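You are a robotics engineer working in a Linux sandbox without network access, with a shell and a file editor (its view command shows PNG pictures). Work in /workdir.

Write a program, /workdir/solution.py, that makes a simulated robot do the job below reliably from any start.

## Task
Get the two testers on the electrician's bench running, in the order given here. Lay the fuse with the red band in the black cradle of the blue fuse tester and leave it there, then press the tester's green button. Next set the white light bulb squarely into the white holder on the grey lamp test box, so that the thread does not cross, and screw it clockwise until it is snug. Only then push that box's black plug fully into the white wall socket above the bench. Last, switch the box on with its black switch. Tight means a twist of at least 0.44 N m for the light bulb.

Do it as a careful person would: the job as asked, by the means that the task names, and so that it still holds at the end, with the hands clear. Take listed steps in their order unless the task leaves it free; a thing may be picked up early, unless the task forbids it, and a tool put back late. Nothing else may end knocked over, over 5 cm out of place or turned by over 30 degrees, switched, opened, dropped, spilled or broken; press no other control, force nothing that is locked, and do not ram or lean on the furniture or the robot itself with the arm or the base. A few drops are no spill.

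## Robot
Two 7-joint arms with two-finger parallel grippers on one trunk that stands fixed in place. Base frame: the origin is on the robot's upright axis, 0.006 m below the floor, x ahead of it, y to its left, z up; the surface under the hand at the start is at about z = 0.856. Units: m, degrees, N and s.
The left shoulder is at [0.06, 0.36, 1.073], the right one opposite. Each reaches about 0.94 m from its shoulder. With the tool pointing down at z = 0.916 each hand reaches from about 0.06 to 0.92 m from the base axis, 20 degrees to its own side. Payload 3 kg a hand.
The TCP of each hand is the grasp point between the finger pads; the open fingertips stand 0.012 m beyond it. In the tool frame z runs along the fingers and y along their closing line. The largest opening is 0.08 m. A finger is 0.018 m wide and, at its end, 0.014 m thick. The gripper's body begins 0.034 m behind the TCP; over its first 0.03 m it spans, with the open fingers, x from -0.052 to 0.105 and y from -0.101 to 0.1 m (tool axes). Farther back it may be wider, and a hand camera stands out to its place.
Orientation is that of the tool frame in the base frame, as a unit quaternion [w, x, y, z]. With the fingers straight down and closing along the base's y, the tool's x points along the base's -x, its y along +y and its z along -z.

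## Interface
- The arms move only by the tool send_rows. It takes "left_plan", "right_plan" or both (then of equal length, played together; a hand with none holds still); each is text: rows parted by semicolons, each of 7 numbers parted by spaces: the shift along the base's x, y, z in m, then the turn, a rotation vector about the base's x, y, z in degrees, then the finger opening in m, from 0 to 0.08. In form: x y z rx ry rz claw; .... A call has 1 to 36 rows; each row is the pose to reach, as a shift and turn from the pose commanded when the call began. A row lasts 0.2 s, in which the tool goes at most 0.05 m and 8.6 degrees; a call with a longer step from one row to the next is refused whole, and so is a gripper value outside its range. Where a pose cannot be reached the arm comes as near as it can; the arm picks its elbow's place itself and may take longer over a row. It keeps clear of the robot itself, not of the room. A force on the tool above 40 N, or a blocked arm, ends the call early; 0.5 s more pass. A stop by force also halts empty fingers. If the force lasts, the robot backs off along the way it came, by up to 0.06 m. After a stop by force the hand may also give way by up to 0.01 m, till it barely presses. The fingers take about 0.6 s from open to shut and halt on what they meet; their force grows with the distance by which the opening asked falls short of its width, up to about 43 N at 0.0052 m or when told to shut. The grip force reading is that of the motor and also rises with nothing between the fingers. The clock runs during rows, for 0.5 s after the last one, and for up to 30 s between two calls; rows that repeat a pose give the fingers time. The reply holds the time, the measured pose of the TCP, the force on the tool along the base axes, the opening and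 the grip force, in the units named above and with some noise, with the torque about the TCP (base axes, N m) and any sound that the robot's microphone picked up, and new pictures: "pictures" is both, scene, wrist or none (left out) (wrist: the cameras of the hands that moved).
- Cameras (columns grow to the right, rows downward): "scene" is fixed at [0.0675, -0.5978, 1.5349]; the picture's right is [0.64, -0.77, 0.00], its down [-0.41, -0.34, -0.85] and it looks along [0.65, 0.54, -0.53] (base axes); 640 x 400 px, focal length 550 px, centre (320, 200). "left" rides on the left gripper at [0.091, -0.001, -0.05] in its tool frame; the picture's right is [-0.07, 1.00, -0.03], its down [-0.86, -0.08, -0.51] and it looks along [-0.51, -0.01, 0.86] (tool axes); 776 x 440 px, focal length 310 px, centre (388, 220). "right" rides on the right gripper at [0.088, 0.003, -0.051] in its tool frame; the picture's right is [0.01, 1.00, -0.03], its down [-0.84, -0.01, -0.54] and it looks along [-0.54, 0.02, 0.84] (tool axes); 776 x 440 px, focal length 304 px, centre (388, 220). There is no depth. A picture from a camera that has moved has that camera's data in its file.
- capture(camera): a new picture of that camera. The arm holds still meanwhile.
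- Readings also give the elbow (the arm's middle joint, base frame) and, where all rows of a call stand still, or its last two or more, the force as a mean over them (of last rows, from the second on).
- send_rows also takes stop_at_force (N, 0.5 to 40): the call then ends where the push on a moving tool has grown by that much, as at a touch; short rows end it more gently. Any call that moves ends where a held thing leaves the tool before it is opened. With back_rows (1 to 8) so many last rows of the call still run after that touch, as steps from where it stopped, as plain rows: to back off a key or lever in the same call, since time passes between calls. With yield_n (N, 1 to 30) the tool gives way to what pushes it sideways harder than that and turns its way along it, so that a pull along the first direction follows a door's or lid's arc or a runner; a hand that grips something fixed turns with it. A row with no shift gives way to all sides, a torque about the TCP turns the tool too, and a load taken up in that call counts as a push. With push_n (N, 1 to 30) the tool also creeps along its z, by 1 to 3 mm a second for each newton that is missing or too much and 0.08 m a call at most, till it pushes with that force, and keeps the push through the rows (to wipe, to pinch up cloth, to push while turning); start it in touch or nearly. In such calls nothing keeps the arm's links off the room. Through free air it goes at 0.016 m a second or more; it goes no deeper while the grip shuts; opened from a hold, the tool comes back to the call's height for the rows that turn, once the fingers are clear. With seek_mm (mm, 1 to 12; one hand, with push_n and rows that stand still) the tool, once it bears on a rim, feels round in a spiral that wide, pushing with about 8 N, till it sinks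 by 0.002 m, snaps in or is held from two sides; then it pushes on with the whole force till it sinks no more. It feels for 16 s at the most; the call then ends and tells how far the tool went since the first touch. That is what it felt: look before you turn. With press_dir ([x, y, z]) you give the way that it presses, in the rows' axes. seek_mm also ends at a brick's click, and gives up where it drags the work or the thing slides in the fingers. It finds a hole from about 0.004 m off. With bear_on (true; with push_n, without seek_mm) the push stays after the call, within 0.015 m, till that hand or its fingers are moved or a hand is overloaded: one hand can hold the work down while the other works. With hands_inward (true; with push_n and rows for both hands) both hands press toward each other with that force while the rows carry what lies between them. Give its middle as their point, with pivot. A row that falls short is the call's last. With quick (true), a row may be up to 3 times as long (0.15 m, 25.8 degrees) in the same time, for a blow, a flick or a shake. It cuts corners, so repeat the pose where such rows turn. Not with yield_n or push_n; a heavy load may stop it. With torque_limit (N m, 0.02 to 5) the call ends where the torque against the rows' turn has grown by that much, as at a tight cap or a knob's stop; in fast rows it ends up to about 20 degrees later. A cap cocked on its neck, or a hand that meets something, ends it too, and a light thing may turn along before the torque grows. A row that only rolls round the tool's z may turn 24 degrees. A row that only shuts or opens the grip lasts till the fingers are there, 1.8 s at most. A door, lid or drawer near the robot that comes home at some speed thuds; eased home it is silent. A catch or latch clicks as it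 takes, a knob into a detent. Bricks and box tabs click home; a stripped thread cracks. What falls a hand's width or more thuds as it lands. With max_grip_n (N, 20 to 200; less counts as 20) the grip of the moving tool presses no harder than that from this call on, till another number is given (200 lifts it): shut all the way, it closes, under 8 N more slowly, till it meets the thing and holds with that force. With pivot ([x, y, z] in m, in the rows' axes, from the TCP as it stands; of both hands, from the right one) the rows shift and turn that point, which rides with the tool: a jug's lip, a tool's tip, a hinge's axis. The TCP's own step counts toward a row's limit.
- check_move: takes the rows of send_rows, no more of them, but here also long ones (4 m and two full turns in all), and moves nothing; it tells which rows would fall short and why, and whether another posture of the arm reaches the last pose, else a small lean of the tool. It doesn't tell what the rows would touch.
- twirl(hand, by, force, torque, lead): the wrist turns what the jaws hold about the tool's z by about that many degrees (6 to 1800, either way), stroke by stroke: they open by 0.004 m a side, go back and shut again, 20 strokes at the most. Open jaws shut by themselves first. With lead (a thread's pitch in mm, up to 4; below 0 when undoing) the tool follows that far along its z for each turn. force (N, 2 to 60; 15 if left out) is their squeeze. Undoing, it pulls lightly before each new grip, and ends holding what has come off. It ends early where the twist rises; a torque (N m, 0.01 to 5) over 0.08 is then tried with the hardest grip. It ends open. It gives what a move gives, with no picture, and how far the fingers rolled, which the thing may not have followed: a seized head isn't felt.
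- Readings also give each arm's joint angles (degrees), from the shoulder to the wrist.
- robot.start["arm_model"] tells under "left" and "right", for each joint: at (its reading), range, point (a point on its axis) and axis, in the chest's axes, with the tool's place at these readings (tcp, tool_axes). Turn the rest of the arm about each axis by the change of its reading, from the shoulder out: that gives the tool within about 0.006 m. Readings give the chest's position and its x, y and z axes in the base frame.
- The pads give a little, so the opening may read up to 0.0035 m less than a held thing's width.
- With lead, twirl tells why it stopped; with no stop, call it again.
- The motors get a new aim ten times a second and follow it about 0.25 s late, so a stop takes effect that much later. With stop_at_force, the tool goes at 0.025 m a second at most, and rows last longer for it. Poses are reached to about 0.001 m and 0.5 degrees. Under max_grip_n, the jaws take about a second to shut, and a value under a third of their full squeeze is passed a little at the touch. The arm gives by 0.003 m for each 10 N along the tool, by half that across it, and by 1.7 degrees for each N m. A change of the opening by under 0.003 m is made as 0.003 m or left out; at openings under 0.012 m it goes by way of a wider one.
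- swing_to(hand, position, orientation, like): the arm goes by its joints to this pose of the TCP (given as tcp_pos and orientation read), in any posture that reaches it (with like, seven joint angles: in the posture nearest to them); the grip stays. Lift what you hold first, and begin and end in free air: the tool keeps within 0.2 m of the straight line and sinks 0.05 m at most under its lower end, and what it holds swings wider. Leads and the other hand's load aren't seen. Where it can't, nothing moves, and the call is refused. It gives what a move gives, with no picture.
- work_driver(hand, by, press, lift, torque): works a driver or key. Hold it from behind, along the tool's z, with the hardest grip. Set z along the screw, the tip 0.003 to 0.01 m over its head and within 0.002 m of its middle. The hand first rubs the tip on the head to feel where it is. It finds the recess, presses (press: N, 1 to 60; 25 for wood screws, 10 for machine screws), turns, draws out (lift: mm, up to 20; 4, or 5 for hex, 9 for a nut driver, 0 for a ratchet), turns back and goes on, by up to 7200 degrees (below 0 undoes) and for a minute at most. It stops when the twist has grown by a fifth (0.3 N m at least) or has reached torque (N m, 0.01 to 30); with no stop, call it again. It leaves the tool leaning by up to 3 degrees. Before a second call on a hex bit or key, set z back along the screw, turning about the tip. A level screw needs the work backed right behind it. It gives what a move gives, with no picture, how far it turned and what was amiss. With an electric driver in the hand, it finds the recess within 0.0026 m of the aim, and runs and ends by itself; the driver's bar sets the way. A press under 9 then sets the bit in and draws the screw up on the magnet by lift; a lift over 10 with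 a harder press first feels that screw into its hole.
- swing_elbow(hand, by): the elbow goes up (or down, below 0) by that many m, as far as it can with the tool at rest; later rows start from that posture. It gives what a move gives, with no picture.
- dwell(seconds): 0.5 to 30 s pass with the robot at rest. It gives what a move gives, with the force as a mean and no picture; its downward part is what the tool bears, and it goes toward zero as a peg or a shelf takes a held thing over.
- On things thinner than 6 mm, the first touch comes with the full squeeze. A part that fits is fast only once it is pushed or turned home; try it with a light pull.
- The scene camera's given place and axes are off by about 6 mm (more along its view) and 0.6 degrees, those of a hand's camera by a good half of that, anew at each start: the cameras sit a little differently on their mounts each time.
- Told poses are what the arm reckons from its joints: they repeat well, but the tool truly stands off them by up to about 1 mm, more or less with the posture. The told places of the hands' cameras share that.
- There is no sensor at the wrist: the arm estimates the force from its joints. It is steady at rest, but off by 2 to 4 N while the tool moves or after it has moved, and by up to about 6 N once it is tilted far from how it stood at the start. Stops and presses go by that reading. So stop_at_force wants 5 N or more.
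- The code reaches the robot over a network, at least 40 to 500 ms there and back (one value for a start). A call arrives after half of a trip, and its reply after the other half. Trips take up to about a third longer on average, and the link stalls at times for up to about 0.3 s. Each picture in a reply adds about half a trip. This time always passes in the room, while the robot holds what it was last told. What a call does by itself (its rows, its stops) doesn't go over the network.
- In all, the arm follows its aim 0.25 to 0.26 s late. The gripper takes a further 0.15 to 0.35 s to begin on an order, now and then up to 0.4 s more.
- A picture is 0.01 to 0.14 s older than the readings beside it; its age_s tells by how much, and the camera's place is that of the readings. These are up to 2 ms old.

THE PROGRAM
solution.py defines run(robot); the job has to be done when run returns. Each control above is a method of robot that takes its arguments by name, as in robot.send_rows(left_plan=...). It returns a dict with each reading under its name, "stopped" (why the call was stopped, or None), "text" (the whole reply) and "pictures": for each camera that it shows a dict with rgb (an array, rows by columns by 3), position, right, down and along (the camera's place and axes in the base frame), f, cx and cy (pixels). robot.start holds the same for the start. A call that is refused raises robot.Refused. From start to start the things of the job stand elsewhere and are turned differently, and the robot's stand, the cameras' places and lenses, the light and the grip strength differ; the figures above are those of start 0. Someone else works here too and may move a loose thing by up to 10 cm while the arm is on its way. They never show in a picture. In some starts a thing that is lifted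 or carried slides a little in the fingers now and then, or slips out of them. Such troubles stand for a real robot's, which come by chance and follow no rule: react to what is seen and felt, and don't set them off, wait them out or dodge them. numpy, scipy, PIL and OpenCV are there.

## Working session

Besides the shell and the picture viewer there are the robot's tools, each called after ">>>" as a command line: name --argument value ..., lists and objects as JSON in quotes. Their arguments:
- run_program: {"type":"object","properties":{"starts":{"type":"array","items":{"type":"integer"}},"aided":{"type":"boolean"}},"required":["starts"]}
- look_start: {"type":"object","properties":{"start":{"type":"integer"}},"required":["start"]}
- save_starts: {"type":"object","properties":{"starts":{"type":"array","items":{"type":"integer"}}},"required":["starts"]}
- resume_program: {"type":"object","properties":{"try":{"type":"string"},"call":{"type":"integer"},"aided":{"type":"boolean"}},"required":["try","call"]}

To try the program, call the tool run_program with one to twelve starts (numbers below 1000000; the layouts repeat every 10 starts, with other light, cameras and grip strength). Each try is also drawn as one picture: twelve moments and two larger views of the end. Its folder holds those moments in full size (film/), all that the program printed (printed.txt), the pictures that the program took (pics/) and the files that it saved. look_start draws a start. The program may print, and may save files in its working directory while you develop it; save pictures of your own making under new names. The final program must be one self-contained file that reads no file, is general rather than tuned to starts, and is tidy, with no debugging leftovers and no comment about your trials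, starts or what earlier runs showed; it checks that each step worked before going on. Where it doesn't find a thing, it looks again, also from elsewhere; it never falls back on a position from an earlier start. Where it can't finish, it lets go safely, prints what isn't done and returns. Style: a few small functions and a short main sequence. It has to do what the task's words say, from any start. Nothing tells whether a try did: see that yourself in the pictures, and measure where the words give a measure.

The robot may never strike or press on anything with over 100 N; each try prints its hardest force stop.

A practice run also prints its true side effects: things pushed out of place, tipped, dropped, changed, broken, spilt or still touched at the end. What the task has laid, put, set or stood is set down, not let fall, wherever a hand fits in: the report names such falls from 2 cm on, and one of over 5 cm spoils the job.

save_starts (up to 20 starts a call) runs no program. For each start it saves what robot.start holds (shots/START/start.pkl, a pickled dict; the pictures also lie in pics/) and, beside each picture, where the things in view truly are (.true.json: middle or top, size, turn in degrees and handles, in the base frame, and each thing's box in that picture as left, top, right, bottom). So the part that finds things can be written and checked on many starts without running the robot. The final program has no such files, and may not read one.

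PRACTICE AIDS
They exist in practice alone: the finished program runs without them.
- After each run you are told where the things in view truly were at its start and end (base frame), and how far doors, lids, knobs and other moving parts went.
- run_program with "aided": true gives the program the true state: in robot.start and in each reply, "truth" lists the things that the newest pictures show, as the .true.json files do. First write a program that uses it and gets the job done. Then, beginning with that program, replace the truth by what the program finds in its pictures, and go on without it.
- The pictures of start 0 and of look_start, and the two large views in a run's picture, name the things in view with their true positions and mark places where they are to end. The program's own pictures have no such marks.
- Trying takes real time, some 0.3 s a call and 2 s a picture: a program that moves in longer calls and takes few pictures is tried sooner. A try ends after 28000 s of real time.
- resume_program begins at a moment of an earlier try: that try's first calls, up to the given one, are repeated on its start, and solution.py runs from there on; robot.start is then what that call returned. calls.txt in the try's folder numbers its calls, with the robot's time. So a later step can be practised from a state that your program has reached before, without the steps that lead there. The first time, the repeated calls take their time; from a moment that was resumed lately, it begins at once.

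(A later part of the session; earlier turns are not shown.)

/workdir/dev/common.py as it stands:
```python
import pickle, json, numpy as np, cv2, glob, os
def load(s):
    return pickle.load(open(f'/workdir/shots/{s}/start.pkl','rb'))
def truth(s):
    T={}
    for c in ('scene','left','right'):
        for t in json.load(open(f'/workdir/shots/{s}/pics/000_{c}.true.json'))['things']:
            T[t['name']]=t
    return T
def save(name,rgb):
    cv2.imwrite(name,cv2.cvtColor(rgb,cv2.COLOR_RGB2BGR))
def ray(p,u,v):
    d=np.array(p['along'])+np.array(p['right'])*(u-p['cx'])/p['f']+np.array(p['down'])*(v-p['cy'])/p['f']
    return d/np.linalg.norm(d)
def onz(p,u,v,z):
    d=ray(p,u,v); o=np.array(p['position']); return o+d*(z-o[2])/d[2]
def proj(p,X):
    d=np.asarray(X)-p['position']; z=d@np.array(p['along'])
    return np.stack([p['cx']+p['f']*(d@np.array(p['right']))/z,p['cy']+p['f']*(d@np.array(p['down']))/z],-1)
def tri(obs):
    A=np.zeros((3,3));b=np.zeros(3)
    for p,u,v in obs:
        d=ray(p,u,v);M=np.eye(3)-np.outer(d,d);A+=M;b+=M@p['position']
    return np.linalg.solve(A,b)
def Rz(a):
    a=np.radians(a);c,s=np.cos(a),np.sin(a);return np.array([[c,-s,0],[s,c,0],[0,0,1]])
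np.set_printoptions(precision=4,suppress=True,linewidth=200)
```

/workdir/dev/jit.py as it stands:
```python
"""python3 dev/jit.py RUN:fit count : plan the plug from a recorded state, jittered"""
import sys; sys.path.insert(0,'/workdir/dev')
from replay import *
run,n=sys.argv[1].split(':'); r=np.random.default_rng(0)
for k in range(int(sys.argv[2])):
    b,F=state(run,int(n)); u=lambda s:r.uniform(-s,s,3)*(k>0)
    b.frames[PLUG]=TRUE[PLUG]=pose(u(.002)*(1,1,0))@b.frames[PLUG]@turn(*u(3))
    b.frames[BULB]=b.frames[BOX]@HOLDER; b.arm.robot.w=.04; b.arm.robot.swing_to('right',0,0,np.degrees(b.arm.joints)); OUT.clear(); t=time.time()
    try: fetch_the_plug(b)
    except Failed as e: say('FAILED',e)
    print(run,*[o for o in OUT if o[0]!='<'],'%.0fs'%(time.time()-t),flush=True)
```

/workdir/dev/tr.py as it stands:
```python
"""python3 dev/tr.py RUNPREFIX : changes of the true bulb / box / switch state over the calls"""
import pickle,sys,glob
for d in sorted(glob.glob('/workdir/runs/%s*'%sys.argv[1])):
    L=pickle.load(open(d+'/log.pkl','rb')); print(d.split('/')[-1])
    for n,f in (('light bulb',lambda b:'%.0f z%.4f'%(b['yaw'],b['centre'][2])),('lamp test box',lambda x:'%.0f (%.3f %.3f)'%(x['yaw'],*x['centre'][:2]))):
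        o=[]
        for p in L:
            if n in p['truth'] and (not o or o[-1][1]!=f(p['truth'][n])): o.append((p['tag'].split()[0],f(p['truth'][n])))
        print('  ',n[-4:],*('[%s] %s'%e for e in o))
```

```bash
cd /workdir && A='## plug_in' W=170 dev/lg 059_start27 '^[!]|FAILED|chose|slide|fit plug' | head -30; A='## fit_the_bulb' W=200 dev/lg 059_start4 '^[!]|FAILED|^##' | head -50; python3 dev/tr.py 059_start4
```

```text
=== 059_start27
#27 [163] fit plug sup 0.67 ev 131 err [0.4 -0.1 0.7] yaw -23 tilt 26.6 (true -23 27)
# chose cost 2.5 -12/40/0.1 -> -12/90/1.0 gap 6 37 open 0.050
#! FAILED the plug is not in the hand
#29 [189] fit plug sup 0.50 ev 72 err [-6.3 3.7 -2.8] yaw -30 tilt 18.4 (true -43 61)
#30 [197] fit plug sup 0.62 ev 82 err [-7.1 0.3 -5.3] yaw -36 tilt 3.4 (true -43 61)
#31 [206] fit plug sup 0.44 ev 44 err [-6.2 3. -4.5] yaw -33 tilt 11.6 (true -43 61)
#32 [212] fit plug sup 0.71 ev 108 err [0.7 -2.7 0.9] yaw -49 tilt 64.8 (true -43 61)
#33 [223] fit plug sup 0.62 ev 121 err [-0.2 -1.1 0.2] yaw -44 tilt 60.8 (true -43 61)
#! FAILED the right hand finds no clear way
#34 [231] fit plug sup 0.65 ev 129 err [0.1 -0.9 0.2] yaw -44 tilt 61.8 (true -43 61)
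#! FAILED the right hand finds no clear way
#35 [239] fit plug sup 0.67 ev 138 err [0.1 -0.8 0.3] yaw -44 tilt 61.8 (true -43 61)
#! FAILED the right hand finds no clear way
#36 [247] fit plug sup 0.68 ev 142 err [0.2 -0.8 0.3] yaw -43 tilt 61.3 (true -43 61)
#! FAILED the right hand finds no clear way
=== 059_start4
## fit_the_bulb call 85 cpu 33
!120 r t 256.1 [0.8676, -0.0045, 0.9956] F [-2.8, -1.9, 5.3] M [-0.15, 0.44, 0.71] w 0.0577 {'force': 6} 
!144 r t 335.9 [0.8672, -0.0037, 0.9955] F [-4.0, 1.4, 4.2] M [-0.34, 0.32, 0.19] w 0.0574 {'torque_limit': 0.68} 
!149 r t 347.2 [0.8687, -0.0068, 0.9955] F [-6.8, 0.0, 6.0] M [-0.14, 0.53, 0.29] w 0.0577 {'torque_limit': 0.68} 
!154 r t 356.6 [0.8672, -0.0038, 0.9943] F [-0.3, -0.6, 7.3] M [-0.2, 0.42, 0.3] w 0.0584 {'torque_limit': 0.68} 
## plug_in call 157 cpu 38
!202 r t 446.0 [0.9192, -0.3286, 1.0107] F [-5.8, 2.0, 2.7] M [-0.09, 0.37, 0.23] w 0.036 {'force': 6} 
!203 r t 449.6 [0.928, -0.3289, 1.0095] F [-4.0, 0.2, 2.4] M [-0.28, 0.39, 0.34] w 0.036 {'push_n': 12, 'seek_mm': 6} 
!205 r t 454.9 [0.9386, -0.3287, 1.0108] F [-10.8, 0.3, 5.5] M [-0.13, 0.29, 0.02] w 0.036 {'push_n': 30} snap 
## switch_on call 216 cpu 50
!247 r t 540.2 [0.7546, 0.0303, 0.88] F [-0.2, 1.0, 2.4] M [-0.21, 0.11, 0.22] w 0.0297 click 
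059_start4
   bulb [30] 8 z0.8940 [111] 7 z0.9060 [117] -39 z0.9980 [160] 24 z0.9660 [199] 31 z0.9660 [204] 34 z0.9660 [211] 36 z0.9660 [254] 37 z0.9660
    box [0] -136 (0.839 -0.032) [160] -163 (0.829 -0.016) [199] -156 (0.837 -0.025) [204] -154 (0.841 -0.029) [211] -152 (0.843 -0.031) [254] -151 (0.845 -0.031)
```

```bash
cd /workdir && cat dev/replay.py dev/pp; ls dev; cat dev/dbg.py dev/dbg2.py
```

```text
"""bench state of a run at a fit index, and reasons why options fail"""
import sys; sys.path.insert(0,'/workdir/dev')
import plan
from plan import *
from collections import Counter
def state(run,n):
    d=glob.glob('/workdir/runs/%s*'%run)[0]; F=pickle.load(open(d+'/fits.pkl','rb')); L=pickle.load(open(d+'/log.pkl','rb'))
    TH={t.name:t for t in vars(plan).values() if isinstance(t,Thing)}; b=Bench(Fake())
    for kind,name,fr,V in F[:n+1]:
        if kind=='fit' and 'yellow' not in name and 'blue' not in name: b.frames[TH[name]]=fr
        if kind=='fit' and name=='wall socket': b.ground=raised(fr,-.17)
    r=L[V[-1][0]]['reply']
    for a in(b.arm,b.idle): a.read(r,UPRIGHT)
    TRUE.update(b.frames); return b,F
def names(blocks):
    return [([k for k,c in FURNITURE.items() if np.allclose(c[0],lo)]+[t.name for t in TRUE for c in t.bulk if np.allclose(MM*np.array(c[0]),lo)]+['robot'])[0] for f,lo,hi in blocks]
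def reasons(arm,O,blocks,here=False,top=12):
    ex={}; N=names(blocks)
    for o in O:
        path=line([arm.tool if here else o.poses[0],*o.poses]); g=hand_clearance(o.poses,o.opening,blocks)
        if g>-.005: g=hand_clearance(path,o.opening,blocks)
        if g<-.005 and not here: continue
        key='%s>%s'%(plan._tool(o.poses[1]),plan._tool(o.poses[-1]))
        if g<.003: k='hand %s %.0f'%(N[np.argmin([hand_clearance(path,o.opening,[b]) for b in blocks])],g*1000)
        else:
            S,ok=arm.chain.solve(o.poses[0],SEED_POSTURES); S=[arm.joints] if here else S[ok]
            for n in range(2,len(o.poses)+1):
                P=arm.chain.follow(line([path[0],*o.poses[:n]]),S) if len(S) else []
                if not len(P): break
            if not len(P): k='lost%d'%(n-1) if len(S) else 'unreach'
            else:
                c=np.array([[clearance(arm.chain.limbs(p),[b]) for b in blocks] for p in P]); i=c.min(1).argmax()
                k='%s %d/%d limb %s %.0f gap %.0f'%('OK' if c[i].min()>.005 else 'no',(c.min(1)>.005).sum(),len(P),N[c[i].argmin()],c[i].min()*1000,g*1000)
        ex.setdefault(key,Counter())[k]+=1
    for k,v in sorted(ex.items(),key=lambda e:-sum(s[:2] in('OK','no') for s in e[1]))[:top]: print(' ',k,dict(v.most_common(5)))
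def fresh(name):
    G,F=case(name); b=Bench(Fake()); b.ground=G; TRUE.update({vars(plan)[k]:G@v for k,v in F.items()}); TRUE[SOCKET]=G@shift(z=.17); b.frames=dict(TRUE)
    for a in(b.arm,b.idle): a.move(rest_pose(a))
    return b
def show(b,n,f): f=inverse(b.ground)@f; print(n,place(f).round(3),'yaw %.0f tilt %.0f top->%.0f'%(heading(f[:,0]),angle(f[:3,2],(0,0,1)),heading(f[:,2])))
def perpose(arm,O,blocks,top=10):
    N=names(blocks); R=[]
    for o in O:
        segs=[line([a,a,c]) for a,c in zip(o.poses,o.poses[1:])]; g=[hand_clearance(p,o.opening,blocks) for p in segs]; R.append((min(g),o,g,segs))
    seen=Counter()
    for m,o,g,segs in sorted(R,key=lambda e:-e[0]):
        key='%s>%s'%(plan._tool(o.poses[1]),plan._tool(o.poses[-1])); seen[key]+=1
        if seen[key]>1: continue
        if len(seen)>top: break
        S,ok=arm.chain.solve(o.poses[-1],SEED_POSTURES); L=max([clearance(arm.chain.limbs([s]),blocks) for s in S[ok]],default=-1)
        S,ok=arm.chain.solve(o.poses[0],SEED_POSTURES); L0=max([clearance(arm.chain.limbs([s]),blocks) for s in S[ok]],default=-1)
        print('  c%.1f'%o.cost,key,'limbs %.0f %.0f'%(L0*1000,L*1000),[('%.0f'%(x*1000))+(N[np.argmin([hand_clearance(p,o.opening,[k]) for k in blocks])][:6] if x<.004 else '') for x,p in zip(g,segs)])
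def ends(b,grips,lo=-.02):
    e=Errand(PLUG,grips,[]); bl=b.blocks(PLUG); N=names(bl); home=b.frames[SOCKET]@PLUGGED; seen=set()
    for g in list(e.free_grips(b))[::-1]:
        k=plan._tool(home@g.hold)
        if k in seen: continue
        seen.add(k); out=[]; m=1
        for T in (g.poses[1],home@shift(z=.005)@g.hold,home@shift(z=.028)@g.hold):
            S,ok=b.arm.chain.solve(T,SEED_POSTURES); c=np.array([[clearance(b.arm.chain.limbs([s]),[x]) for x in bl] for s in S[ok]]); h=[hand_clearance([T],.05,[x]) for x in bl]; m=min(m,*h)
            out.append('%.0f %s '%(1000*min(h),N[np.argmin(h)][:6])+('/ %.0f %s'%(1000*c.min(1).max(),N[c[c.min(1).argmax()].argmin()][:6]) if ok.any() else 'unreach'))
        if m>lo: print('  ',plan._tool(g.poses[1]),k,out)
#!/bin/bash
# usage: dev/pp STEPS cases...   (offline planner on two cores)
s=$1; shift; printf '%s\n' "$@" | timeout ${T:-560} xargs -P2 -n1 python3 /workdir/dev/plan.py $s 2>&1 | grep -v "^ \|^Trace"
ba.py
base.py
cases.py
common.py
crop.py
dbg.py
dbg2.py
downs.py
e1.py
e2.py
e3.py
e4.py
e5.py
e6.py
e7.py
e8.py
e9.py
e_steps_shove.py
fits.py
jit.py
jit2.py
kin.py
layouts.pkl
lg
mk
mont.py
nofuse.py
pics.py
plan.py
pp
replay.py
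restore.py
routes.pkl
routes.py
spans.py
src
src_017
src_020
src_022
src_023
src_025
src_027
src_033
src_034
src_038
src_038b
src_041
src_044
src_054
src_056
sub.py
t_cord.py
t_find.py
t_held.py
tr.py
tune1.py
vis.py
way.py
ways.py
why.py
x0.py
x1.py
x_end.py
x_far.py
x_go.py
x_seek.py
x_slide.py

# ---- debug hooks (development only)
import pickle, builtins, time
np.set_printoptions(precision=4,suppress=True,linewidth=200)
LOG=[]; TRUTH={}
def log(*a):
    with open('log.txt','a') as f: builtins.print(*a,file=f)
class Spy:
    def __init__(s,robot):
        s.r=robot; s.start=robot.start; s.Refused=robot.Refused; s.n=0; s.last=robot.start; s.tag=''
        s.truth(robot.start)
        if 'arm_model' not in s.start: s.start['arm_model']=pickle.load(open('/workdir/shots/0/start.pkl','rb'))['arm_model']
        for c,p in robot.start.get('pictures',{}).items(): s.keep(c,p)
    def truth(s,r):
        for t in r.get('truth') or []: TRUTH[t['name']]=t
    def keep(s,c,p):
        e=dict(p); e.update(side=c,tag=f'{s.n} {s.tag}',truth=dict(TRUTH),reply={k:v for k,v in s.last.items() if k not in('pictures','truth','text')}); LOG.append(e)
    def __getattr__(s,name):
        def call(**kw):
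            s.n+=1
            try: r=getattr(s.r,name)(**kw)
            except s.Refused as e: log(s.n,name,'REFUSED',e,kw if name!='send_rows' else ''); raise
            s.truth(r)
            if 't' in r: s.last=r
            for c,p in r.get('pictures',{}).items(): s.keep(c,p); log(f'.{s.n} picture {len(LOG)-1}')
            if 't' in r:
                side=kw.get('hand') or ('left' if 'left_plan' in kw else 'right')
                q=np.array(r[side+'_joint angles'])
                lim={k:v for k,v in kw.items() if k not in('left_plan','right_plan','hand','position','orientation','like')}
                log(('!' if r['stopped'] or r.get('heard') else '.')+str(s.n),name,side[0],'t',r['t'],r[side+'_tcp_pos'],'F',r[side+'_contact_force'],'M',r[side+'_moment'],'w',r[side+'_gripper_width'],'q',q.round().astype(int).tolist(),
                    'dq %.1f'%np.abs(q-kw['like']).max() if 'like' in kw else '',lim or '',r.get('heard',''),(r['stopped'] or '')[:130])
            return r
        return call
_run=run
def run(robot):
    global SPY
    SPY=Spy(robot); t=time.process_time()
    try: _run(SPY)
    finally:
        pickle.dump(LOG,open('log.pkl','wb')); log('cpu',round(time.process_time()-t),'pictures',len(LOG))

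# ---- more debug hooks: errors against the truth
def _true(name):
    T=TRUTH
    try:
        if name.endswith(' fuse'): t=T[name]; return np.array(t['centre']),t
        if name=='fuse tester': t=T['fuse cradle']; return apply(pose(t['top'])@turn(z=t['yaw']+90),(.085,-.046,.008)),t
        if name=='bulb': t=T['light bulb']; return np.array(t['centre']),t
        if name=='lamp test box': t=T['lamp test box']; return apply(pose(t['centre'])@turn(z=t['yaw']),(-.04,0,.0475)),t
        if name=='plug': t=T['lamp test box plug']; return np.array(t['centre']),t
        if name=='wall socket': t=T['lamp test box socket']; return apply(pose(t['centre'])@turn(z=t['yaw']+90),(-.011,0,0)),t
    except KeyError: pass
    return None,None
def _err(thing,F):
    p,t=_true(thing.name); c=apply(F,{'bulb':(0,0,-.0265),'plug':(0,0,-.0095)}.get(thing.name,(0,0,0)))
    s='yaw %.0f tilt %.1f'%(heading(F[:,0]),angle(F[:3,2],(0,0,1)))
    return f'{c.round(3)} {s}' if p is None else f'err {((c-p)*1000).round(1)} {s} (true {t["yaw"]:.0f} {t.get("tilt")})'
FITS=[]; _last=[None]
def _wrap(owner,name,after=None,before=None):
    f=owner[name] if isinstance(owner,dict) else getattr(owner,name)
    def g(*a,**k):
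        if before: before(*a,**k)
        r=f(*a,**k)
        if after: after(r,*a,**k)
        return r
    g.__name__=f.__name__; g.__doc__=f.__doc__
    if isinstance(owner,dict): owner[name]=g
    else: setattr(owner,name,g)
_G=globals()
def _m(): m=_last[0]; return 'sup %.2f ev %.0f'%(m.support,m.evidence)
def _note(kind,thing,F,n=1):
    FITS.append((kind,thing.name,F,[(len(LOG)-n+i,_cams[len(LOG)-n+i]) for i in range(n)])); log(f'#{len(FITS)-1} [{SPY.n}]',kind,thing.name,_m(),_err(thing,F))
_cams={}
def _tool(T): return 'head %.0f lean %.0f xz %.1f'%(heading(T[:,2]) if T[2,2]>-.999 else heading(-T[:,0]),angle(T[:3,2],(0,0,-1)),T[2,0])
_wrap(Arm,'picture',lambda v,a:_cams.__setitem__(len(LOG)-1,v.camera))
_wrap(Shape,'fit',lambda r,*a,**k:_last.__setitem__(0,r))
_wrap(_G,'best_of',lambda r,*a:_last.__setitem__(0,r))
_wrap(Arm,'calibrate',lambda r,a:log('# calib',a.side,_m(),(place(a.mount_error)*1000).round(1)))
_wrap(Thing,'fit',lambda r,t,v,g:_note('fit',t,r.frame,len(v)))
_confirm=Bench.confirm
def _c(b,t,v):
    try: return _confirm(b,t,v)
    finally: _note('confirm',t,_last[0].frame)
Bench.confirm=_c
_grip=[None]
def _held(r,arm):
    t,grip=arm.load[0],_grip[0]; _last[0]=r[0]
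    _note('held',t,_last[0].frame); mv,sp=difference(inverse(grip),inverse(arm.tool)@_last[0].frame); log('#    slide',(mv*1000).round(1),sp.round(1),'w',arm.width)
_wrap(_G,'check_load',_held,lambda arm:_grip.__setitem__(0,arm.load[1]))
_wrap(_G,'twist',lambda r,*a:log('# twisted %.0f'%r))
def _glow(r,v,m):
    l=v.sample(v.project(m+lathe([(0.014,-0.005),(0.014,0.012)]))[None])[0]@LIGHT; l=l[np.isfinite(l)]; log('# glows',r,len(l),'%.2f %.3f'%(l.mean(),l.std()/l.mean()))
_wrap(View,'glows',_glow)
def _chosen(r,arm,options,blocks,*a,**k):
    o=r[0]
    if len(o.poses)>1 and 'patience' not in k: log('# chose','cost %.1f'%o.cost,_tool(o.poses[1]),'->',_tool([*o.poses,*o.later][-1]),'gap',*('%.0f'%(1000*hand_clearance(line([P[0],*P]),o.opening,blocks)) for P in(o.poses,o.later) if len(P)),'open %.3f'%o.opening)
_wrap(Arm,'choose',_chosen)
for _n in ('find_the_bench','lay_the_fuse','press_the_button','fit_the_bulb','make_room_at_the_box','set_down','plug_in','switch_on'):
    if _n in _G: _wrap(_G,_n,before=lambda *a,_n=_n,**k:(log('##',_n,'call',SPY.n,'cpu %.0f'%time.process_time()),setattr(SPY,'tag',_n)))
STEPS=[_G[s.__name__] for s in STEPS]
_route=Arm.route
def _r(arm,goal,lack):
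    n=[0,1]
    def l(s,rigour): n[:]=n[0]+1,rigour; return lack(s,rigour)
    S=_route(arm,goal,l)
    if n[1]<.7: log('# route',n[0],'rigour %.2f'%n[1],len(S))
    return S
Arm.route=_r
_quiet=[0]
_wrap(Bench,'allows',lambda r,*a:(_quiet.__setitem__(0,0),log('. allows',r)),lambda *a:_quiet.__setitem__(0,1))
_wrap(Failed,'__init__',before=lambda s,*a:_quiet[0] or log('#! FAILED',*a))
_run2=run
def run(robot):
    try: _run2(robot)
    finally: pickle.dump(FITS,open('fits.pkl','wb'))
```

```bash
cd /workdir && A='## fit_the_bulb' W=170 dev/lg 059_start4 '^[!.#]' | sed -n '/^!120/,/## plug_in/p'; cat runs/059_start4/printed.txt | head; ls runs/059_start4; grep -n "stopped\|Stopped" runs/059_start4/log.txt | cut -c1-330 | head -20
```

```text
!120 r t 256.1 [0.8676, -0.0045, 0.9956] F [-2.8, -1.9, 5.3] M [-0.15, 0.44, 0.71] w 0.0577 {'force': 6} 
.121 r t 257.3 [0.8676, -0.0045, 0.9956] F [-3.2, -2.1, 5.3] M [-0.14, 0.45, 0.72] w 0.0577 
.122 r t 259.0 [0.8676, -0.0045, 0.9956] F [-3.2, -2.2, 5.0] M [-0.16, 0.45, 0.73] w 0.0577 
.123 r t 260.2 [0.8676, -0.0045, 0.9956] F [-3.1, -2.0, 7.2] M [-0.17, 0.47, 0.72] w 0.0577 
.124 r t 268.4 [0.8677, -0.0045, 0.9948] F [-2.5, 1.2, 5.8] M [0.13, 0.14, 0.25] w 0.0577 {'torque_limit': 0.68} 
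.125 r t 270.6 [0.8674, -0.0046, 0.9932] F [-3.5, 0.8, 2.0] M [-0.05, 0.1, 0.37] w 0.0738 
# twisted 70
.126 r t 274.5 [0.8672, -0.0032, 0.9951] F [-3.1, -2.1, 5.2] M [-0.01, 0.47, 0.67] w 0.0738 
.127 r t 277.5 [0.8676, -0.0036, 0.9955] F [-3.7, -2.0, 4.0] M [-0.08, 0.34, 0.47] w 0.0577 
.128 r t 278.6 [0.8676, -0.0036, 0.9955] F [-3.9, -1.7, 12.5] M [-0.13, 0.54, 0.49] w 0.0577 
.129 r t 286.6 [0.8677, -0.0041, 0.9944] F [0.0, 1.1, 12.4] M [0.4, 0.0, 0.38] w 0.0577 {'torque_limit': 0.68} 
.130 r t 289.3 [0.8677, -0.0042, 0.9945] F [-3.0, 1.6, 1.7] M [0.11, 0.01, 0.33] w 0.0738 
# twisted 70
.131 r t 292.5 [0.8678, -0.0045, 0.9963] F [-2.8, 0.9, 4.7] M [-0.27, 0.44, 0.52] w 0.0738 
.132 r t 294.7 [0.8674, -0.004, 0.9958] F [-3.1, 0.8, 5.3] M [-0.26, 0.49, 0.56] w 0.0584 
.133 r t 295.8 [0.8674, -0.004, 0.9957] F [-3.5, 1.1, 13.7] M [-0.28, 0.64, 0.57] w 0.0584 
.134 r t 303.8 [0.8676, -0.0041, 0.9948] F [-0.4, 0.2, 11.4] M [0.08, -0.02, 0.23] w 0.0584 {'torque_limit': 0.68} 
.135 r t 306.3 [0.8676, -0.0042, 0.9948] F [-2.5, 0.5, 1.5] M [0.06, 0.03, 0.21] w 0.0742 
# twisted 70
.136 r t 310.1 [0.8679, -0.0051, 0.9945] F [-2.6, 1.7, 4.8] M [-0.43, 0.38, 0.42] w 0.0742 
.137 r t 312.9 [0.8677, -0.0046, 0.9946] F [-3.9, 1.0, 4.2] M [-0.23, 0.08, 0.32] w 0.0581 
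.138 r t 314.1 [0.8676, -0.0046, 0.9946] F [-4.5, 1.1, 9.5] M [-0.29, 0.26, 0.34] w 0.0581 
.139 r t 323.7 [0.8678, -0.0038, 0.9936] F [-4.5, 2.9, 10.3] M [-0.07, 0.28, 0.74] w 0.0581 {'torque_limit': 0.68} 
.140 r t 326.3 [0.8678, -0.0039, 0.9936] F [-4.1, 4.1, 3.5] M [0.04, 0.2, 0.1] w 0.0738 
# twisted 69
.141 r t 330.0 [0.8676, -0.0033, 0.9955] F [-1.7, -1.6, 3.6] M [-0.03, 0.33, 0.61] w 0.0738 
.142 r t 332.3 [0.8679, -0.0038, 0.9955] F [-2.2, -1.7, 3.5] M [-0.06, 0.28, 0.49] w 0.057 
.143 r t 333.4 [0.8678, -0.0038, 0.9955] F [-2.6, -1.2, 12.1] M [-0.12, 0.49, 0.5] w 0.057 
!144 r t 335.9 [0.8672, -0.0037, 0.9955] F [-4.0, 1.4, 4.2] M [-0.34, 0.32, 0.19] w 0.0574 {'torque_limit': 0.68} 
.145 r t 338.8 [0.8679, -0.005, 0.9955] F [-1.2, -1.0, 4.8] M [-0.02, 0.64, 0.52] w 0.0742 
# twisted 7
.146 r t 340.1 [0.868, -0.005, 0.9965] F [-3.0, 0.8, 5.3] M [-0.2, 0.32, 0.25] w 0.0742 
.147 r t 342.2 [0.8679, -0.0051, 0.9961] F [-2.7, 2.8, 4.9] M [-0.28, 0.27, 0.39] w 0.0577 
.148 r t 343.4 [0.8679, -0.0051, 0.9961] F [-3.0, 3.1, 13.2] M [-0.29, 0.43, 0.41] w 0.0577 
!149 r t 347.2 [0.8687, -0.0068, 0.9955] F [-6.8, 0.0, 6.0] M [-0.14, 0.53, 0.29] w 0.0577 {'torque_limit': 0.68} 
.150 r t 349.4 [0.8687, -0.0068, 0.9955] F [-4.7, 0.4, 5.0] M [-0.07, 0.35, 0.38] w 0.0735 
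# twisted 13
.151 r t 351.6 [0.868, -0.0052, 0.9943] F [-4.1, -0.9, 6.3] M [-0.2, 0.54, 0.46] w 0.0735 
.152 r t 353.8 [0.8679, -0.0052, 0.9944] F [-3.7, -3.0, 5.9] M [-0.2, 0.53, 0.47] w 0.0584 
.153 r t 355.0 [0.8679, -0.0052, 0.9944] F [-3.3, -1.5, 14.2] M [-0.2, 0.67, 0.48] w 0.0584 
!154 r t 356.6 [0.8672, -0.0038, 0.9943] F [-0.3, -0.6, 7.3] M [-0.2, 0.42, 0.3] w 0.0584 {'torque_limit': 0.68} 
.155 r t 359.6 [0.8671, -0.0043, 0.9952] F [-2.3, -0.9, 5.4] M [-0.26, 0.45, 0.53] w 0.0742 
# twisted 2
.156 r t 361.7 [0.867, -0.0042, 0.9951] F [-2.4, -0.9, 5.5] M [-0.26, 0.46, 0.52] w 0.0801 
.157 r t 363.7 [0.8218, -0.045, 1.0293] F [-2.1, -1.1, 6.5] M [-0.13, 0.5, 0.5] w 0.0801 
## plug_in call 157 cpu 38
calls.txt
film
film.png
fits.pkl
log.pkl
log.txt
pics
printed.txt
solution.py
95:!68 send_rows l t 152.8 [0.4792, 0.2731, 0.9046] F [-0.9, 1.3, -0.4] M [-0.11, -0.06, 0.11] w 0.0157 q [11, -3, -3, 152, 38, 32, 70]  {'stop_at_force': 6}  stopped in row 12 (left hand): the force on the tool changed by as much as was asked; the commanded pose now lies on the row's lin
117:!84 send_rows l t 184.5 [0.5685, 0.2328, 0.8992] F [2.7, 0.7, 2.1] M [-0.14, 0.07, -0.07] w 0.0 q [2, 12, 12, 132, -4, 36, 52]  {'stop_at_force': 10} click stopped in row 12 (left hand): the force on the tool changed by as much as was asked; the commanded pose now lies on the row's lin
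166:!120 send_rows r t 256.1 [0.8676, -0.0045, 0.9956] F [-2.8, -1.9, 5.3] M [-0.15, 0.44, 0.71] w 0.0577 q [-7, 66, 46, 70, -28, 4, -20]  {'stop_at_force': 6}  stopped in row 17 (right hand): the force on the tool changed by as much as was asked; the commanded pose now lies on the row's li
194:!144 send_rows r t 335.9 [0.8672, -0.0037, 0.9955] F [-4.0, 1.4, 4.2] M [-0.34, 0.32, 0.19] w 0.0574 q [1, 60, 31, 72, -22, -3, -10]  {'torque_limit': 0.68}  stopped in row 6 (right hand): the torque grew by the amount asked; the commanded pose is now the measured one
200:!149 send_rows r t 347.2 [0.8687, -0.0068, 0.9955] F [-6.8, 0.0, 6.0] M [-0.14, 0.53, 0.29] w 0.0577 q [9, 56, 19, 73, -17, -6, -2]  {'torque_limit': 0.68}  stopped in row 9 (right hand): the torque grew by the amount asked; the commanded pose is now the measured one
206:!154 send_rows r t 356.6 [0.8672, -0.0038, 0.9943] F [-0.3, -0.6, 7.3] M [-0.2, 0.42, 0.3] w 0.0584 q [-5, 64, 43, 71, -25, 1, -18]  {'torque_limit': 0.68}  stopped in row 3 (right hand): the torque grew by the amount asked; the commanded pose is now the measured one
273:!202 send_rows r t 446.0 [0.9192, -0.3286, 1.0107] F [-5.8, 2.0, 2.7] M [-0.09, 0.37, 0.23] w 0.036 q [-37, 68, 58, 68, -147, 14, 96]  {'stop_at_force': 6}  stopped in row 5 (right hand): the force on the tool changed by as much as was asked; the commanded pose now lies on the row's lin
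274:!203 send_rows r t 449.6 [0.928, -0.3289, 1.0095] F [-4.0, 0.2, 2.4] M [-0.28, 0.39, 0.34] w 0.036 q [-34, 68, 56, 65, -142, 14, 92]  {'push_n': 12, 'press_dir': [0.9975343111861741, 0.07018046741311823, -6.123233995736766e-17], 'seek_mm': 6}  stopped in row 2 (right hand): it sank and bears again, or is held from two sides;
278:!205 send_rows r t 454.9 [0.9386, -0.3287, 1.0108] F [-10.8, 0.3, 5.5] M [-0.13, 0.29, 0.02] w 0.036 q [-29, 69, 50, 56, -138, 7, 92]  {'push_n': 30, 'press_dir': [0.9981294016380514, 0.058343415990122965, -0.01826864516787909]} snap stopped in row 17 (right hand): the force on the tool passed its limit at 45 N (the readings
```

```bash
cd /workdir && cat dev/tr.py; for d in runs/0[3-5]*; do if grep -q twisted $d/log.txt 2>/dev/null; then echo "${d##*/} $(grep twisted $d/log.txt | awk '{printf "%s ", $3}') | $(python3 dev/tr.py ${d##*/} 2>/dev/null | grep ' box' | head -1 | cut -c1-70)"; fi; done
```

```text
"""python3 dev/tr.py RUNPREFIX : changes of the true bulb / box / switch state over the calls"""
import pickle,sys,glob
for d in sorted(glob.glob('/workdir/runs/%s*'%sys.argv[1])):
    L=pickle.load(open(d+'/log.pkl','rb')); print(d.split('/')[-1])
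    for n,f in (('light bulb',lambda b:'%.0f z%.4f'%(b['yaw'],b['centre'][2])),('lamp test box',lambda x:'%.0f (%.3f %.3f)'%(x['yaw'],*x['centre'][:2]))):
        o=[]
        for p in L:
            if n in p['truth'] and (not o or o[-1][1]!=f(p['truth'][n])): o.append((p['tag'].split()[0],f(p['truth'][n])))
        print('  ',n[-4:],*('[%s] %s'%e for e in o))
034_start6 35 35 34 35 34 35 35 7  |     box [0] 0 (0.674 -0.305)
035_start3 50 49 50 50 49 18 1  |     box [0] -4 (0.656 -0.464) [203] -3 (0.655 -0.465) [246] -20 (0.643
035_start6 50 50 50 50 49 12 2  |     box [0] 0 (0.674 -0.305) [175] 0 (0.673 -0.305) [235] -18 (0.650 -
038_start0 70 70 70 55 1  |     box [0] 7 (0.749 -0.134) [146] 7 (0.747 -0.134) [212] 7 (0.747 -0.
038_start3 70 70 70 48 2  |     box [0] -4 (0.656 -0.464) [174] -4 (0.654 -0.465) [276] -16 (0.659
038_start6 70 70 70 49 2  |     box [0] 0 (0.674 -0.305) [200] -10 (0.676 -0.280) [231] -17 (0.679
038_start8 70 70 70 47 3  |     box [0] 8 (0.782 -0.413) [156] 7 (0.780 -0.413)
038_start9 50 50 50 50 50 23 1  |     box [0] -80 (0.623 -0.190)
040_start1 35 35 35 35 35 35 35 18 1  |     box [0] -107 (0.752 -0.110) [104] -106 (0.752 -0.112) [125] -103 (
040_start4 36 35 35 35 35 35 35 34 2  |     box [0] -136 (0.839 -0.032) [104] -145 (0.835 -0.028) [125] -105 (
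040_start7 70 70 70 51 3  |     box [0] -117 (0.842 -0.090) [82] -116 (0.842 -0.092) [128] -112 (0
040_start8 70 70 70 54 0  |     box [0] 8 (0.782 -0.413) [84] 8 (0.781 -0.413) [112] 23 (0.796 -0.
041_start1 35 35 35 35 35 35 35 13 5  |     box [0] -107 (0.752 -0.110) [104] -106 (0.751 -0.111)
041_start4 35 35 35 35 35 35 35 23 0  |     box [0] -136 (0.839 -0.032) [105] -136 (0.839 -0.034)
041_start7 70 70 70 49 3  |     box [0] -117 (0.842 -0.090) [82] -116 (0.842 -0.092) [112] -134 (0
041_start8 70 70 70 49 2  |     box [0] 8 (0.782 -0.413) [91] 8 (0.781 -0.413) [185] 3 (0.764 -0.4
042_start14 50 50 49 50 50 50 25 0  |     box [0] -136 (0.789 -0.036) [101] -138 (0.789 -0.036) [125] -135 (
042_start7 70 70 70 42 9 3  |     box [0] -117 (0.842 -0.090) [88] -116 (0.842 -0.092)
043_start14 50 50 50 50 49 23 0  |     box [0] -136 (0.789 -0.036) [97] -138 (0.787 -0.036) [217] -139 (0
043_start7 70 70 70 50 3  |     box [0] -117 (0.842 -0.090) [84] -116 (0.842 -0.091) [111] -115 (0
044_start16 70 70 70 48 2  |     box [0] 0 (0.674 -0.305) [147] 0 (0.673 -0.306) [228] -10 (0.655 -
044_start2 70 70 69 54 0  |     box [0] -178 (0.674 -0.438) [262] -172 (0.687 -0.440) [267] -168 (
044_start5 50 50 50 50 49 9 3  |     box [0] -48 (0.649 -0.277) [167] -48 (0.648 -0.276) [237] -48 (0.6
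044_start7 70 70 69 48 5  |     box [0] -117 (0.842 -0.090) [149] -116 (0.842 -0.091) [169] -116 (
047_start17 70 70 70 41 9 3  |     box [0] -117 (0.842 -0.090) [160] -116 (0.842 -0.091) [290] -114 (
047_start24 70 70 70 62 0  |     box [0] -136 (0.839 -0.032) [145] -139 (0.838 -0.031)
047_start27 70 70 70 61 0  |     box [0] -117 (0.842 -0.090) [147] -118 (0.841 -0.091)
047_start34 35 34 35 34 35 34 34 13 2  |     box [0] -136 (0.839 -0.032) [277] -136 (0.839 -0.031)
059_start14 51 50 50 50 50 13 1  |     box [0] -136 (0.789 -0.036) [162] -135 (0.788 -0.038) [263] -135 (
059_start27 70 70 70 65 0  |     box [0] -117 (0.842 -0.090) [153] -120 (0.840 -0.088) [174] -115 (
059_start4 70 70 70 69 7 13 2  |     box [0] -136 (0.839 -0.032) [160] -163 (0.829 -0.016) [199] -156 (
059_start7 70 70 70 48 3  |     box [0] -117 (0.842 -0.090) [149] -116 (0.842 -0.092) [186] -121 (
```

```bash
cd /workdir && cat dev/plan.py dev/cases.py; timeout 500 python3 dev/jit.py 059_start27:27 3
```

```text
"""offline planner test: python3 dev/plan.py STEP[,STEP] START|rN ...   (kinematic fake robot, true frames)"""
import sys,time; sys.path.insert(0,'/workdir/dev')
import os; os.environ['OMP_NUM_THREADS']=os.environ['OPENBLAS_NUM_THREADS']='1'
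from common import *
for _f in ('a','b','bb','c','d','e'): exec(open(glob.glob('/workdir/dev/src/%s_*'%_f)[0]).read())
def layouts():
    if os.path.exists('/workdir/dev/layouts.pkl'): return pickle.load(open('/workdir/dev/layouts.pkl','rb'))
    out={}
    for d in glob.glob('/workdir/runs/015*'):
        T=pickle.load(open(d+'/log.pkl','rb'))[-1]['truth']; t=T['lamp test box socket']
        G=pose(t['centre'])@turn(z=t['yaw']+90)@shift(-.011,0,-.17); z=G[2,3]; F={}
        t=T['red fuse']; F['FUSE']=pose(t['centre'])@turn(z=t['yaw'])
        for c in('blue','yellow'): t=T[c+' fuse']; F[c.upper()+'_FUSE']=pose(t['centre'])@turn(z=t['yaw'])
        t=T['fuse cradle']; F['TESTER']=pose(t['top'])@turn(z=t['yaw']+90)@shift(.085,-.046,.008)
        t=T['light bulb']; F['BULB']=shift(*t['centre'][:2],z+.08)
        t=T['lamp test box']; F['BOX']=pose(t['centre'])@turn(z=t['yaw'])@shift(-.04,0,.0475)
        t=T['lamp test box plug']; F['PLUG']=pose(t['centre'])@turn(z=t['yaw'])@shift(z=.0095)
        out[int(d.split('start')[1])%10]={k:inverse(G)@v for k,v in F.items()}
    pickle.dump(out,open('/workdir/dev/layouts.pkl','wb')); return out
LAY=layouts()
LAY[3]['PLUG']=shift(-.035,.063,.029)@turn(z=118)@turn(x=-12)@turn(y=-4); LAY[4]['PLUG']=LAY[4]['PLUG']@turn(x=21); LAY[7]['PLUG']=LAY[7]['PLUG']@turn(y=-10)
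def case(name):
    if name[0]!='r':
        t=truth(name)['lamp test box socket']; F=dict(LAY[int(name)%10])
        return pose(t['centre'])@turn(z=t['yaw']+90)@shift(-.011,0,-.17),F
    r=np.random.default_rng(int(name[1:])); u=r.uniform; yaw=u(-7,7)
    G=shift(u(.79,.92)+yaw*.008,u(-.47,-.36)+yaw*.016,u(.84,.865))@turn(z=yaw); F=dict(LAY[r.integers(10)])
    while True:
        B=shift(u(-.21,-.07),u(.03,.33),.095)@turn(z=u(-180,180) if os.environ.get('ANY') else u(-185,15))@shift(-.04); c=apply(B,lattice((-.06,-.07,0),(.14,.07,0)))
        if c[:,0].max()>.035 or c[:,0].min()<-.315 or c[:,1].max()>.44: continue
        bl=[(B,*MM*np.array(BOX.bulk[0]))]; ex=apply(B,(.14,0,-.064))
        P=shift(u(-.24,-.02) if u()<.5 else u(-.045,-.02),u(-.2,.3),.031)@turn(z=u(-180,180))@turn(x=r.choice([0,0,u(-20,20)]))
        if clearance(balls([place(P)]),bl)<.045 or not .08<length(place(P)-ex)<.32: continue
        U=shift(u(-.3,-.05),u(-.1,.45),.08)
        if clearance(balls([place(U)-(0,0,.03)]),bl)<.06 or length(place(U-P)[:2])<.09: continue
        F.update(BOX=B,PLUG=P,BULB=U); return G,F
class Fake:
    class Refused(Exception): pass
    def __init__(s):
        s.start=load(0); s.r={k:v for k,v in s.start.items() if k!='pictures'}; s.n=0
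        s.ch={d:Chain(s.start['arm_model'][d],pose(s.start['chest position'])) for d in('left','right')}; s.cmd={d:s.ch[d].forward([np.radians(s.r[d+'_joint angles'])])[7,0] for d in s.ch}
        for d in s.ch: s.put(d,np.radians(s.r[d+'_joint angles']))
        s.start=dict(s.r)
    def put(s,d,q,stopped=None):
        T=s.ch[d].forward([q])[7,0]; x,y,z,w=Rotation.from_matrix(T[:3,:3]).as_quat(); s.n+=1
        s.r.update({d+'_joint angles':np.degrees(q),d+'_tcp_pos':place(T),d+'_orientation':[w,x,y,z],'stopped':stopped,'heard':'click snap'}); return s.r
    def swing_to(s,hand,position,orientation,like): s.cmd[hand]=s.ch[hand].forward([np.radians(like)])[7,0]; return s.put(hand,np.radians(like))
    def send_rows(s,**k):
        d='left' if 'left_plan' in k else 'right'; q=np.radians(s.r[d+'_joint angles']); C=s.cmd[d]
        for row in k[d+'_plan'].split(';'):
            v=np.array(row.split(),float); s.cmd[d]=pose(place(C)+v[:3],(turn(*v[3:6])@C)[:3,:3]); (n,),ok=s.ch[d].solve(s.cmd[d],q[None])
            if not ok.all(): say('SHORT')
            else: q=n
        s.r[d+'_gripper_width']=v[6] or s.w
        return s.put(d,q)
class Done(Exception): pass
OUT=[]
def say(*a): OUT.append(' '.join(map(str,a)))
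class V:
    def __init__(s,arm): s.camera=arm.tool@pose(CAMERA)
    def glows(s,m): return any("o30" in o for o in OUT)
Arm.look=lambda a:V(a)
def _tool(T): return '%.0f/%.0f/%+.1f'%(heading(T[:,2]) if T[2,2]>-.999 else heading(-T[:,0]),angle(T[:3,2],(0,0,-1)),T[2,0])
_choose=Arm.choose
def choose(arm,options,blocks,*a,**k):
    t=time.time(); options=list(options); o,q=_choose(arm,options,blocks,*a,**k)
    if len(o.poses)>1 and not k.get('from_here') and 'patience' not in k and not arm.load: say('[c%.1f %s>%s gap%s o%.0f %.0fs]'%(o.cost,_tool(o.poses[1]),_tool([*o.poses,*o.later][-1]),'/'.join('%.0f'%(1000*hand_clearance(line([P[0],*P]),o.opening,blocks)) for P in(o.poses,o.later) if len(P)),1000*o.opening,time.time()-t)); LAST.append((arm,o,q,blocks))
    return o,q
Arm.choose=choose; LAST=[]
_route=Arm.route
def route(arm,goal,lack):
    n=[0,1]; t=time.time()
    def l(s,rigour): n[:]=n[0]+1,rigour; return lack(s,rigour)
    try: S=_route(arm,goal,l)
    except Blocked: say('NOROUTE',np.degrees([arm.joints,goal]).round().astype(int).tolist()); raise
    if n[1]<1 or arm.load: say('<%s%d r%.2f s%d d%.0f %.0fs>'%('L' if arm.load else '',*n,len(S),np.abs(goal-arm.joints).sum(),time.time()-t))
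    return S
Arm.route=route
TRUE={}
def _fit(thing,views,guesses): return Match(100,.9,TRUE[thing])
Thing.fit=_fit; Thing.guesses=lambda t,*a:[TRUE[t]]
Bench.confirm=lambda b,t,v:b.frames[t]
def check_load(arm): return Match(99,1,arm.tool@inverse(arm.load[1])),None
def insert(bench,target,seat,*a,**k): bench.arm.move(seat@bench.arm.load[1]); raise Done
_let=let_go
def let_go(bench):
    arm=bench.arm; t=arm.load[0]; F=arm.tool@inverse(arm.load[1]); F[2,3]=bench.ground[2,3]+t.rests[0][0]; arm.move(F@arm.load[1])
    if t is BOX and length(place(F-TRUE[t]))>.06: R=inverse(TRUE[t])@TRUE[PLUG]; R[0,3]+=.04; TRUE[PLUG]=F@R@shift(z=-.007)@turn(x=-45)
    TRUE[t]=F; F=inverse(bench.ground)@F; say('put',t.name,place(F)[:2].round(2),'%.0f'%heading(F[:,0])); _let(bench)
_feel=Arm.feel
def feel(arm,goal,force,*a):
    if force==15:
        M=goal@inverse(arm.aim); c=TRUE[BOX]@shift(.04); say('slide %.0fdeg'%heading(M[:,0]),place(inverse(c)@M@c).round(3)[:2])
        for t in(BOX,BULB): TRUE[t]=M@TRUE[t]
    return _feel(arm,goal,force,*a)
Arm.feel=feel
_shed=shed_the_cord
def shed_the_cord(b):
    _shed(b); F=b.arm.tool@inverse(b.arm.load[1]); say('shed %.0f'%bearing(b,F),_tool(b.arm.tool))
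def everything(b):
    r=b.arm.robot; b.locate(SOCKET,35,3); b.park(); say('first',r.n)
    for f,w,t,F in((fit_the_bulb,.057,BULB,TRUE[BOX]@HOLDER),(plug_in,.04,PLUG,TRUE[SOCKET]@PLUGGED)):
        r.w=w
        try: f(b)
        except Done: b.arm.load=None; withdraw(b,t); TRUE[t]=b.frames[t]=F
    r.w=.013; switch_on(b)
def test(name,step):
    G,F=case(name); robot=Fake(); b=Bench(robot); b.ground=G; OUT.clear(); LAST.clear()
    TRUE.update({globals()[k]:G@v for k,v in F.items()}); TRUE[SOCKET]=G@shift(z=.17)
    if step in('plug','switch'): TRUE[BULB]=TRUE[BOX]@HOLDER
    if step=='switch': TRUE[PLUG]=TRUE[SOCKET]@PLUGGED
    r=np.random.default_rng(abs(int(name.lstrip('r'))))
    if step=='lying': h,t=BULB.rests[1+r.integers(12)]; TRUE[BULB]=raised(pose(place(TRUE[BULB])),h-.08)@t
    if step.startswith('moved'):
        r=np.random.default_rng([int(name.lstrip('r')),int(step[5:])]); step='fuse'; b.frames=dict(TRUE); bl=b.blocks(FUSE,'bench')
        while True:
            M=pose(apply(turn(z=r.uniform(0,360)),(r.uniform(.04,.1),0,0)))@TRUE[FUSE]@turn(z=r.uniform(-40,40))
            if clearance(balls(apply(M,lattice((-.025,-.009,0),(.025,.009,0),.01))),bl)>.008 and (inverse(G)@M)[0,3]>-.56: break
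        TRUE[FUSE]=M; M=inverse(G)@M; say('fuse',place(M)[:2].round(3),'%.0f'%heading(M[:,0]))
    b.frames=dict(TRUE); robot.w=dict(fuse=.0155,bulb=.057,lying=.057,plug=.04,switch=.013,button=0,room=.04,all=.04)[step]
    for a in(b.arm,b.idle): a.move(rest_pose(a))
    if step=='button': b.use('left')
    f=dict(fuse=lay_the_fuse,button=press_the_button,bulb=fit_the_bulb,lying=fit_the_bulb,plug=plug_in,switch=switch_on,all=everything)[step]
    def g(b):
        try: f(b)
        except Failed as e: import traceback; say('FAILED:',e,[f.name for f in traceback.extract_tb(e.__traceback__)][1:-2]); raise
    t=time.time()
    try: ok=not persist(g,b,int(os.environ.get('A',1)))
    except Done: ok=True
    d=lambda k:'%s(%.2f,%.2f,%.0f)'%(k.lower(),*place(F[k])[:2],heading(F[k][:,0]))
    print('ok ' if ok else 'BAD',name,step,*(map(d,('BOX','PLUG','BULB')) if not ok or os.environ.get('V') else ()),*OUT,'calls',robot.n,'%.0fs'%(time.time()-t),flush=True); return b
if __name__=='__main__':
    for step in sys.argv[1].split(','):
        for n in sys.argv[2:]: test(n,step)
"""recorded fits of the runs, with the truth at that time"""
import sys; sys.path.insert(0,'/workdir/dev')
import os; os.environ['OMP_NUM_THREADS']=os.environ['OPENBLAS_NUM_THREADS']='1'
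from vis import *
NAME={'red fuse':'red fuse','blue fuse':'blue fuse','yellow fuse':'yellow fuse','bulb':'light bulb','plug':'lamp test box plug','lamp test box':'lamp test box','fuse tester':'fuse cradle','wall socket':'lamp test box socket'}
class C: pass
def cases(name,kinds,runs):
    for d in sorted(sum((glob.glob('/workdir/runs/%s*'%r) for r in runs),[])):
        if not os.path.exists(d+'/fits.pkl'): continue
        L=logof(d)
        for i,(kind,n,fr,V) in enumerate(pickle.load(open(d+'/fits.pkl','rb'))):
            if n!=name or kind not in kinds: continue
            c=C(); c.id='%s#%d'%(d.split('/')[-1].replace('_start','_'),i); c.kind=kind; c.frame=fr; c.views=[]
            for k,cm in V:
                p=L[k]; v=View(p,cm); v.rgb=p['rgb']; v.tool=toolof(p); v.width=p['reply'][p['side']+'_gripper_width']
                for f in fingers(v.width-0.001,1.1*np.vstack([FINGER_TIP,FINGER_ROOT])): v.hide(apply(v.tool,f))
                c.views.append(v)
            T=L[V[-1][0]]['truth']; c.t=T.get(NAME[name]); c.T=T
            t=L[-1]['truth'].get('lamp test box socket')
            if t is None or c.t is None: continue
            c.ground=pose(t['centre'])@turn(z=t['yaw']+90)@shift(-.011,0,-.17)
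            yield c
059_start27 [c2.5 -12/40/+0.1>-12/90/+1.0 gap6/37 o50 0s] shed -18 42/71/+0.9 3s
059_start27 [c2.8 -24/37/+0.0>-12/80/+1.0 gap5/35 o50 0s] shed -16 39/70/+0.9 2s
059_start27 [c5.3 -63/39/+0.5>-6/61/-0.8 gap5/32 o50 0s] shed -97 -63/39/+0.5 6s
```

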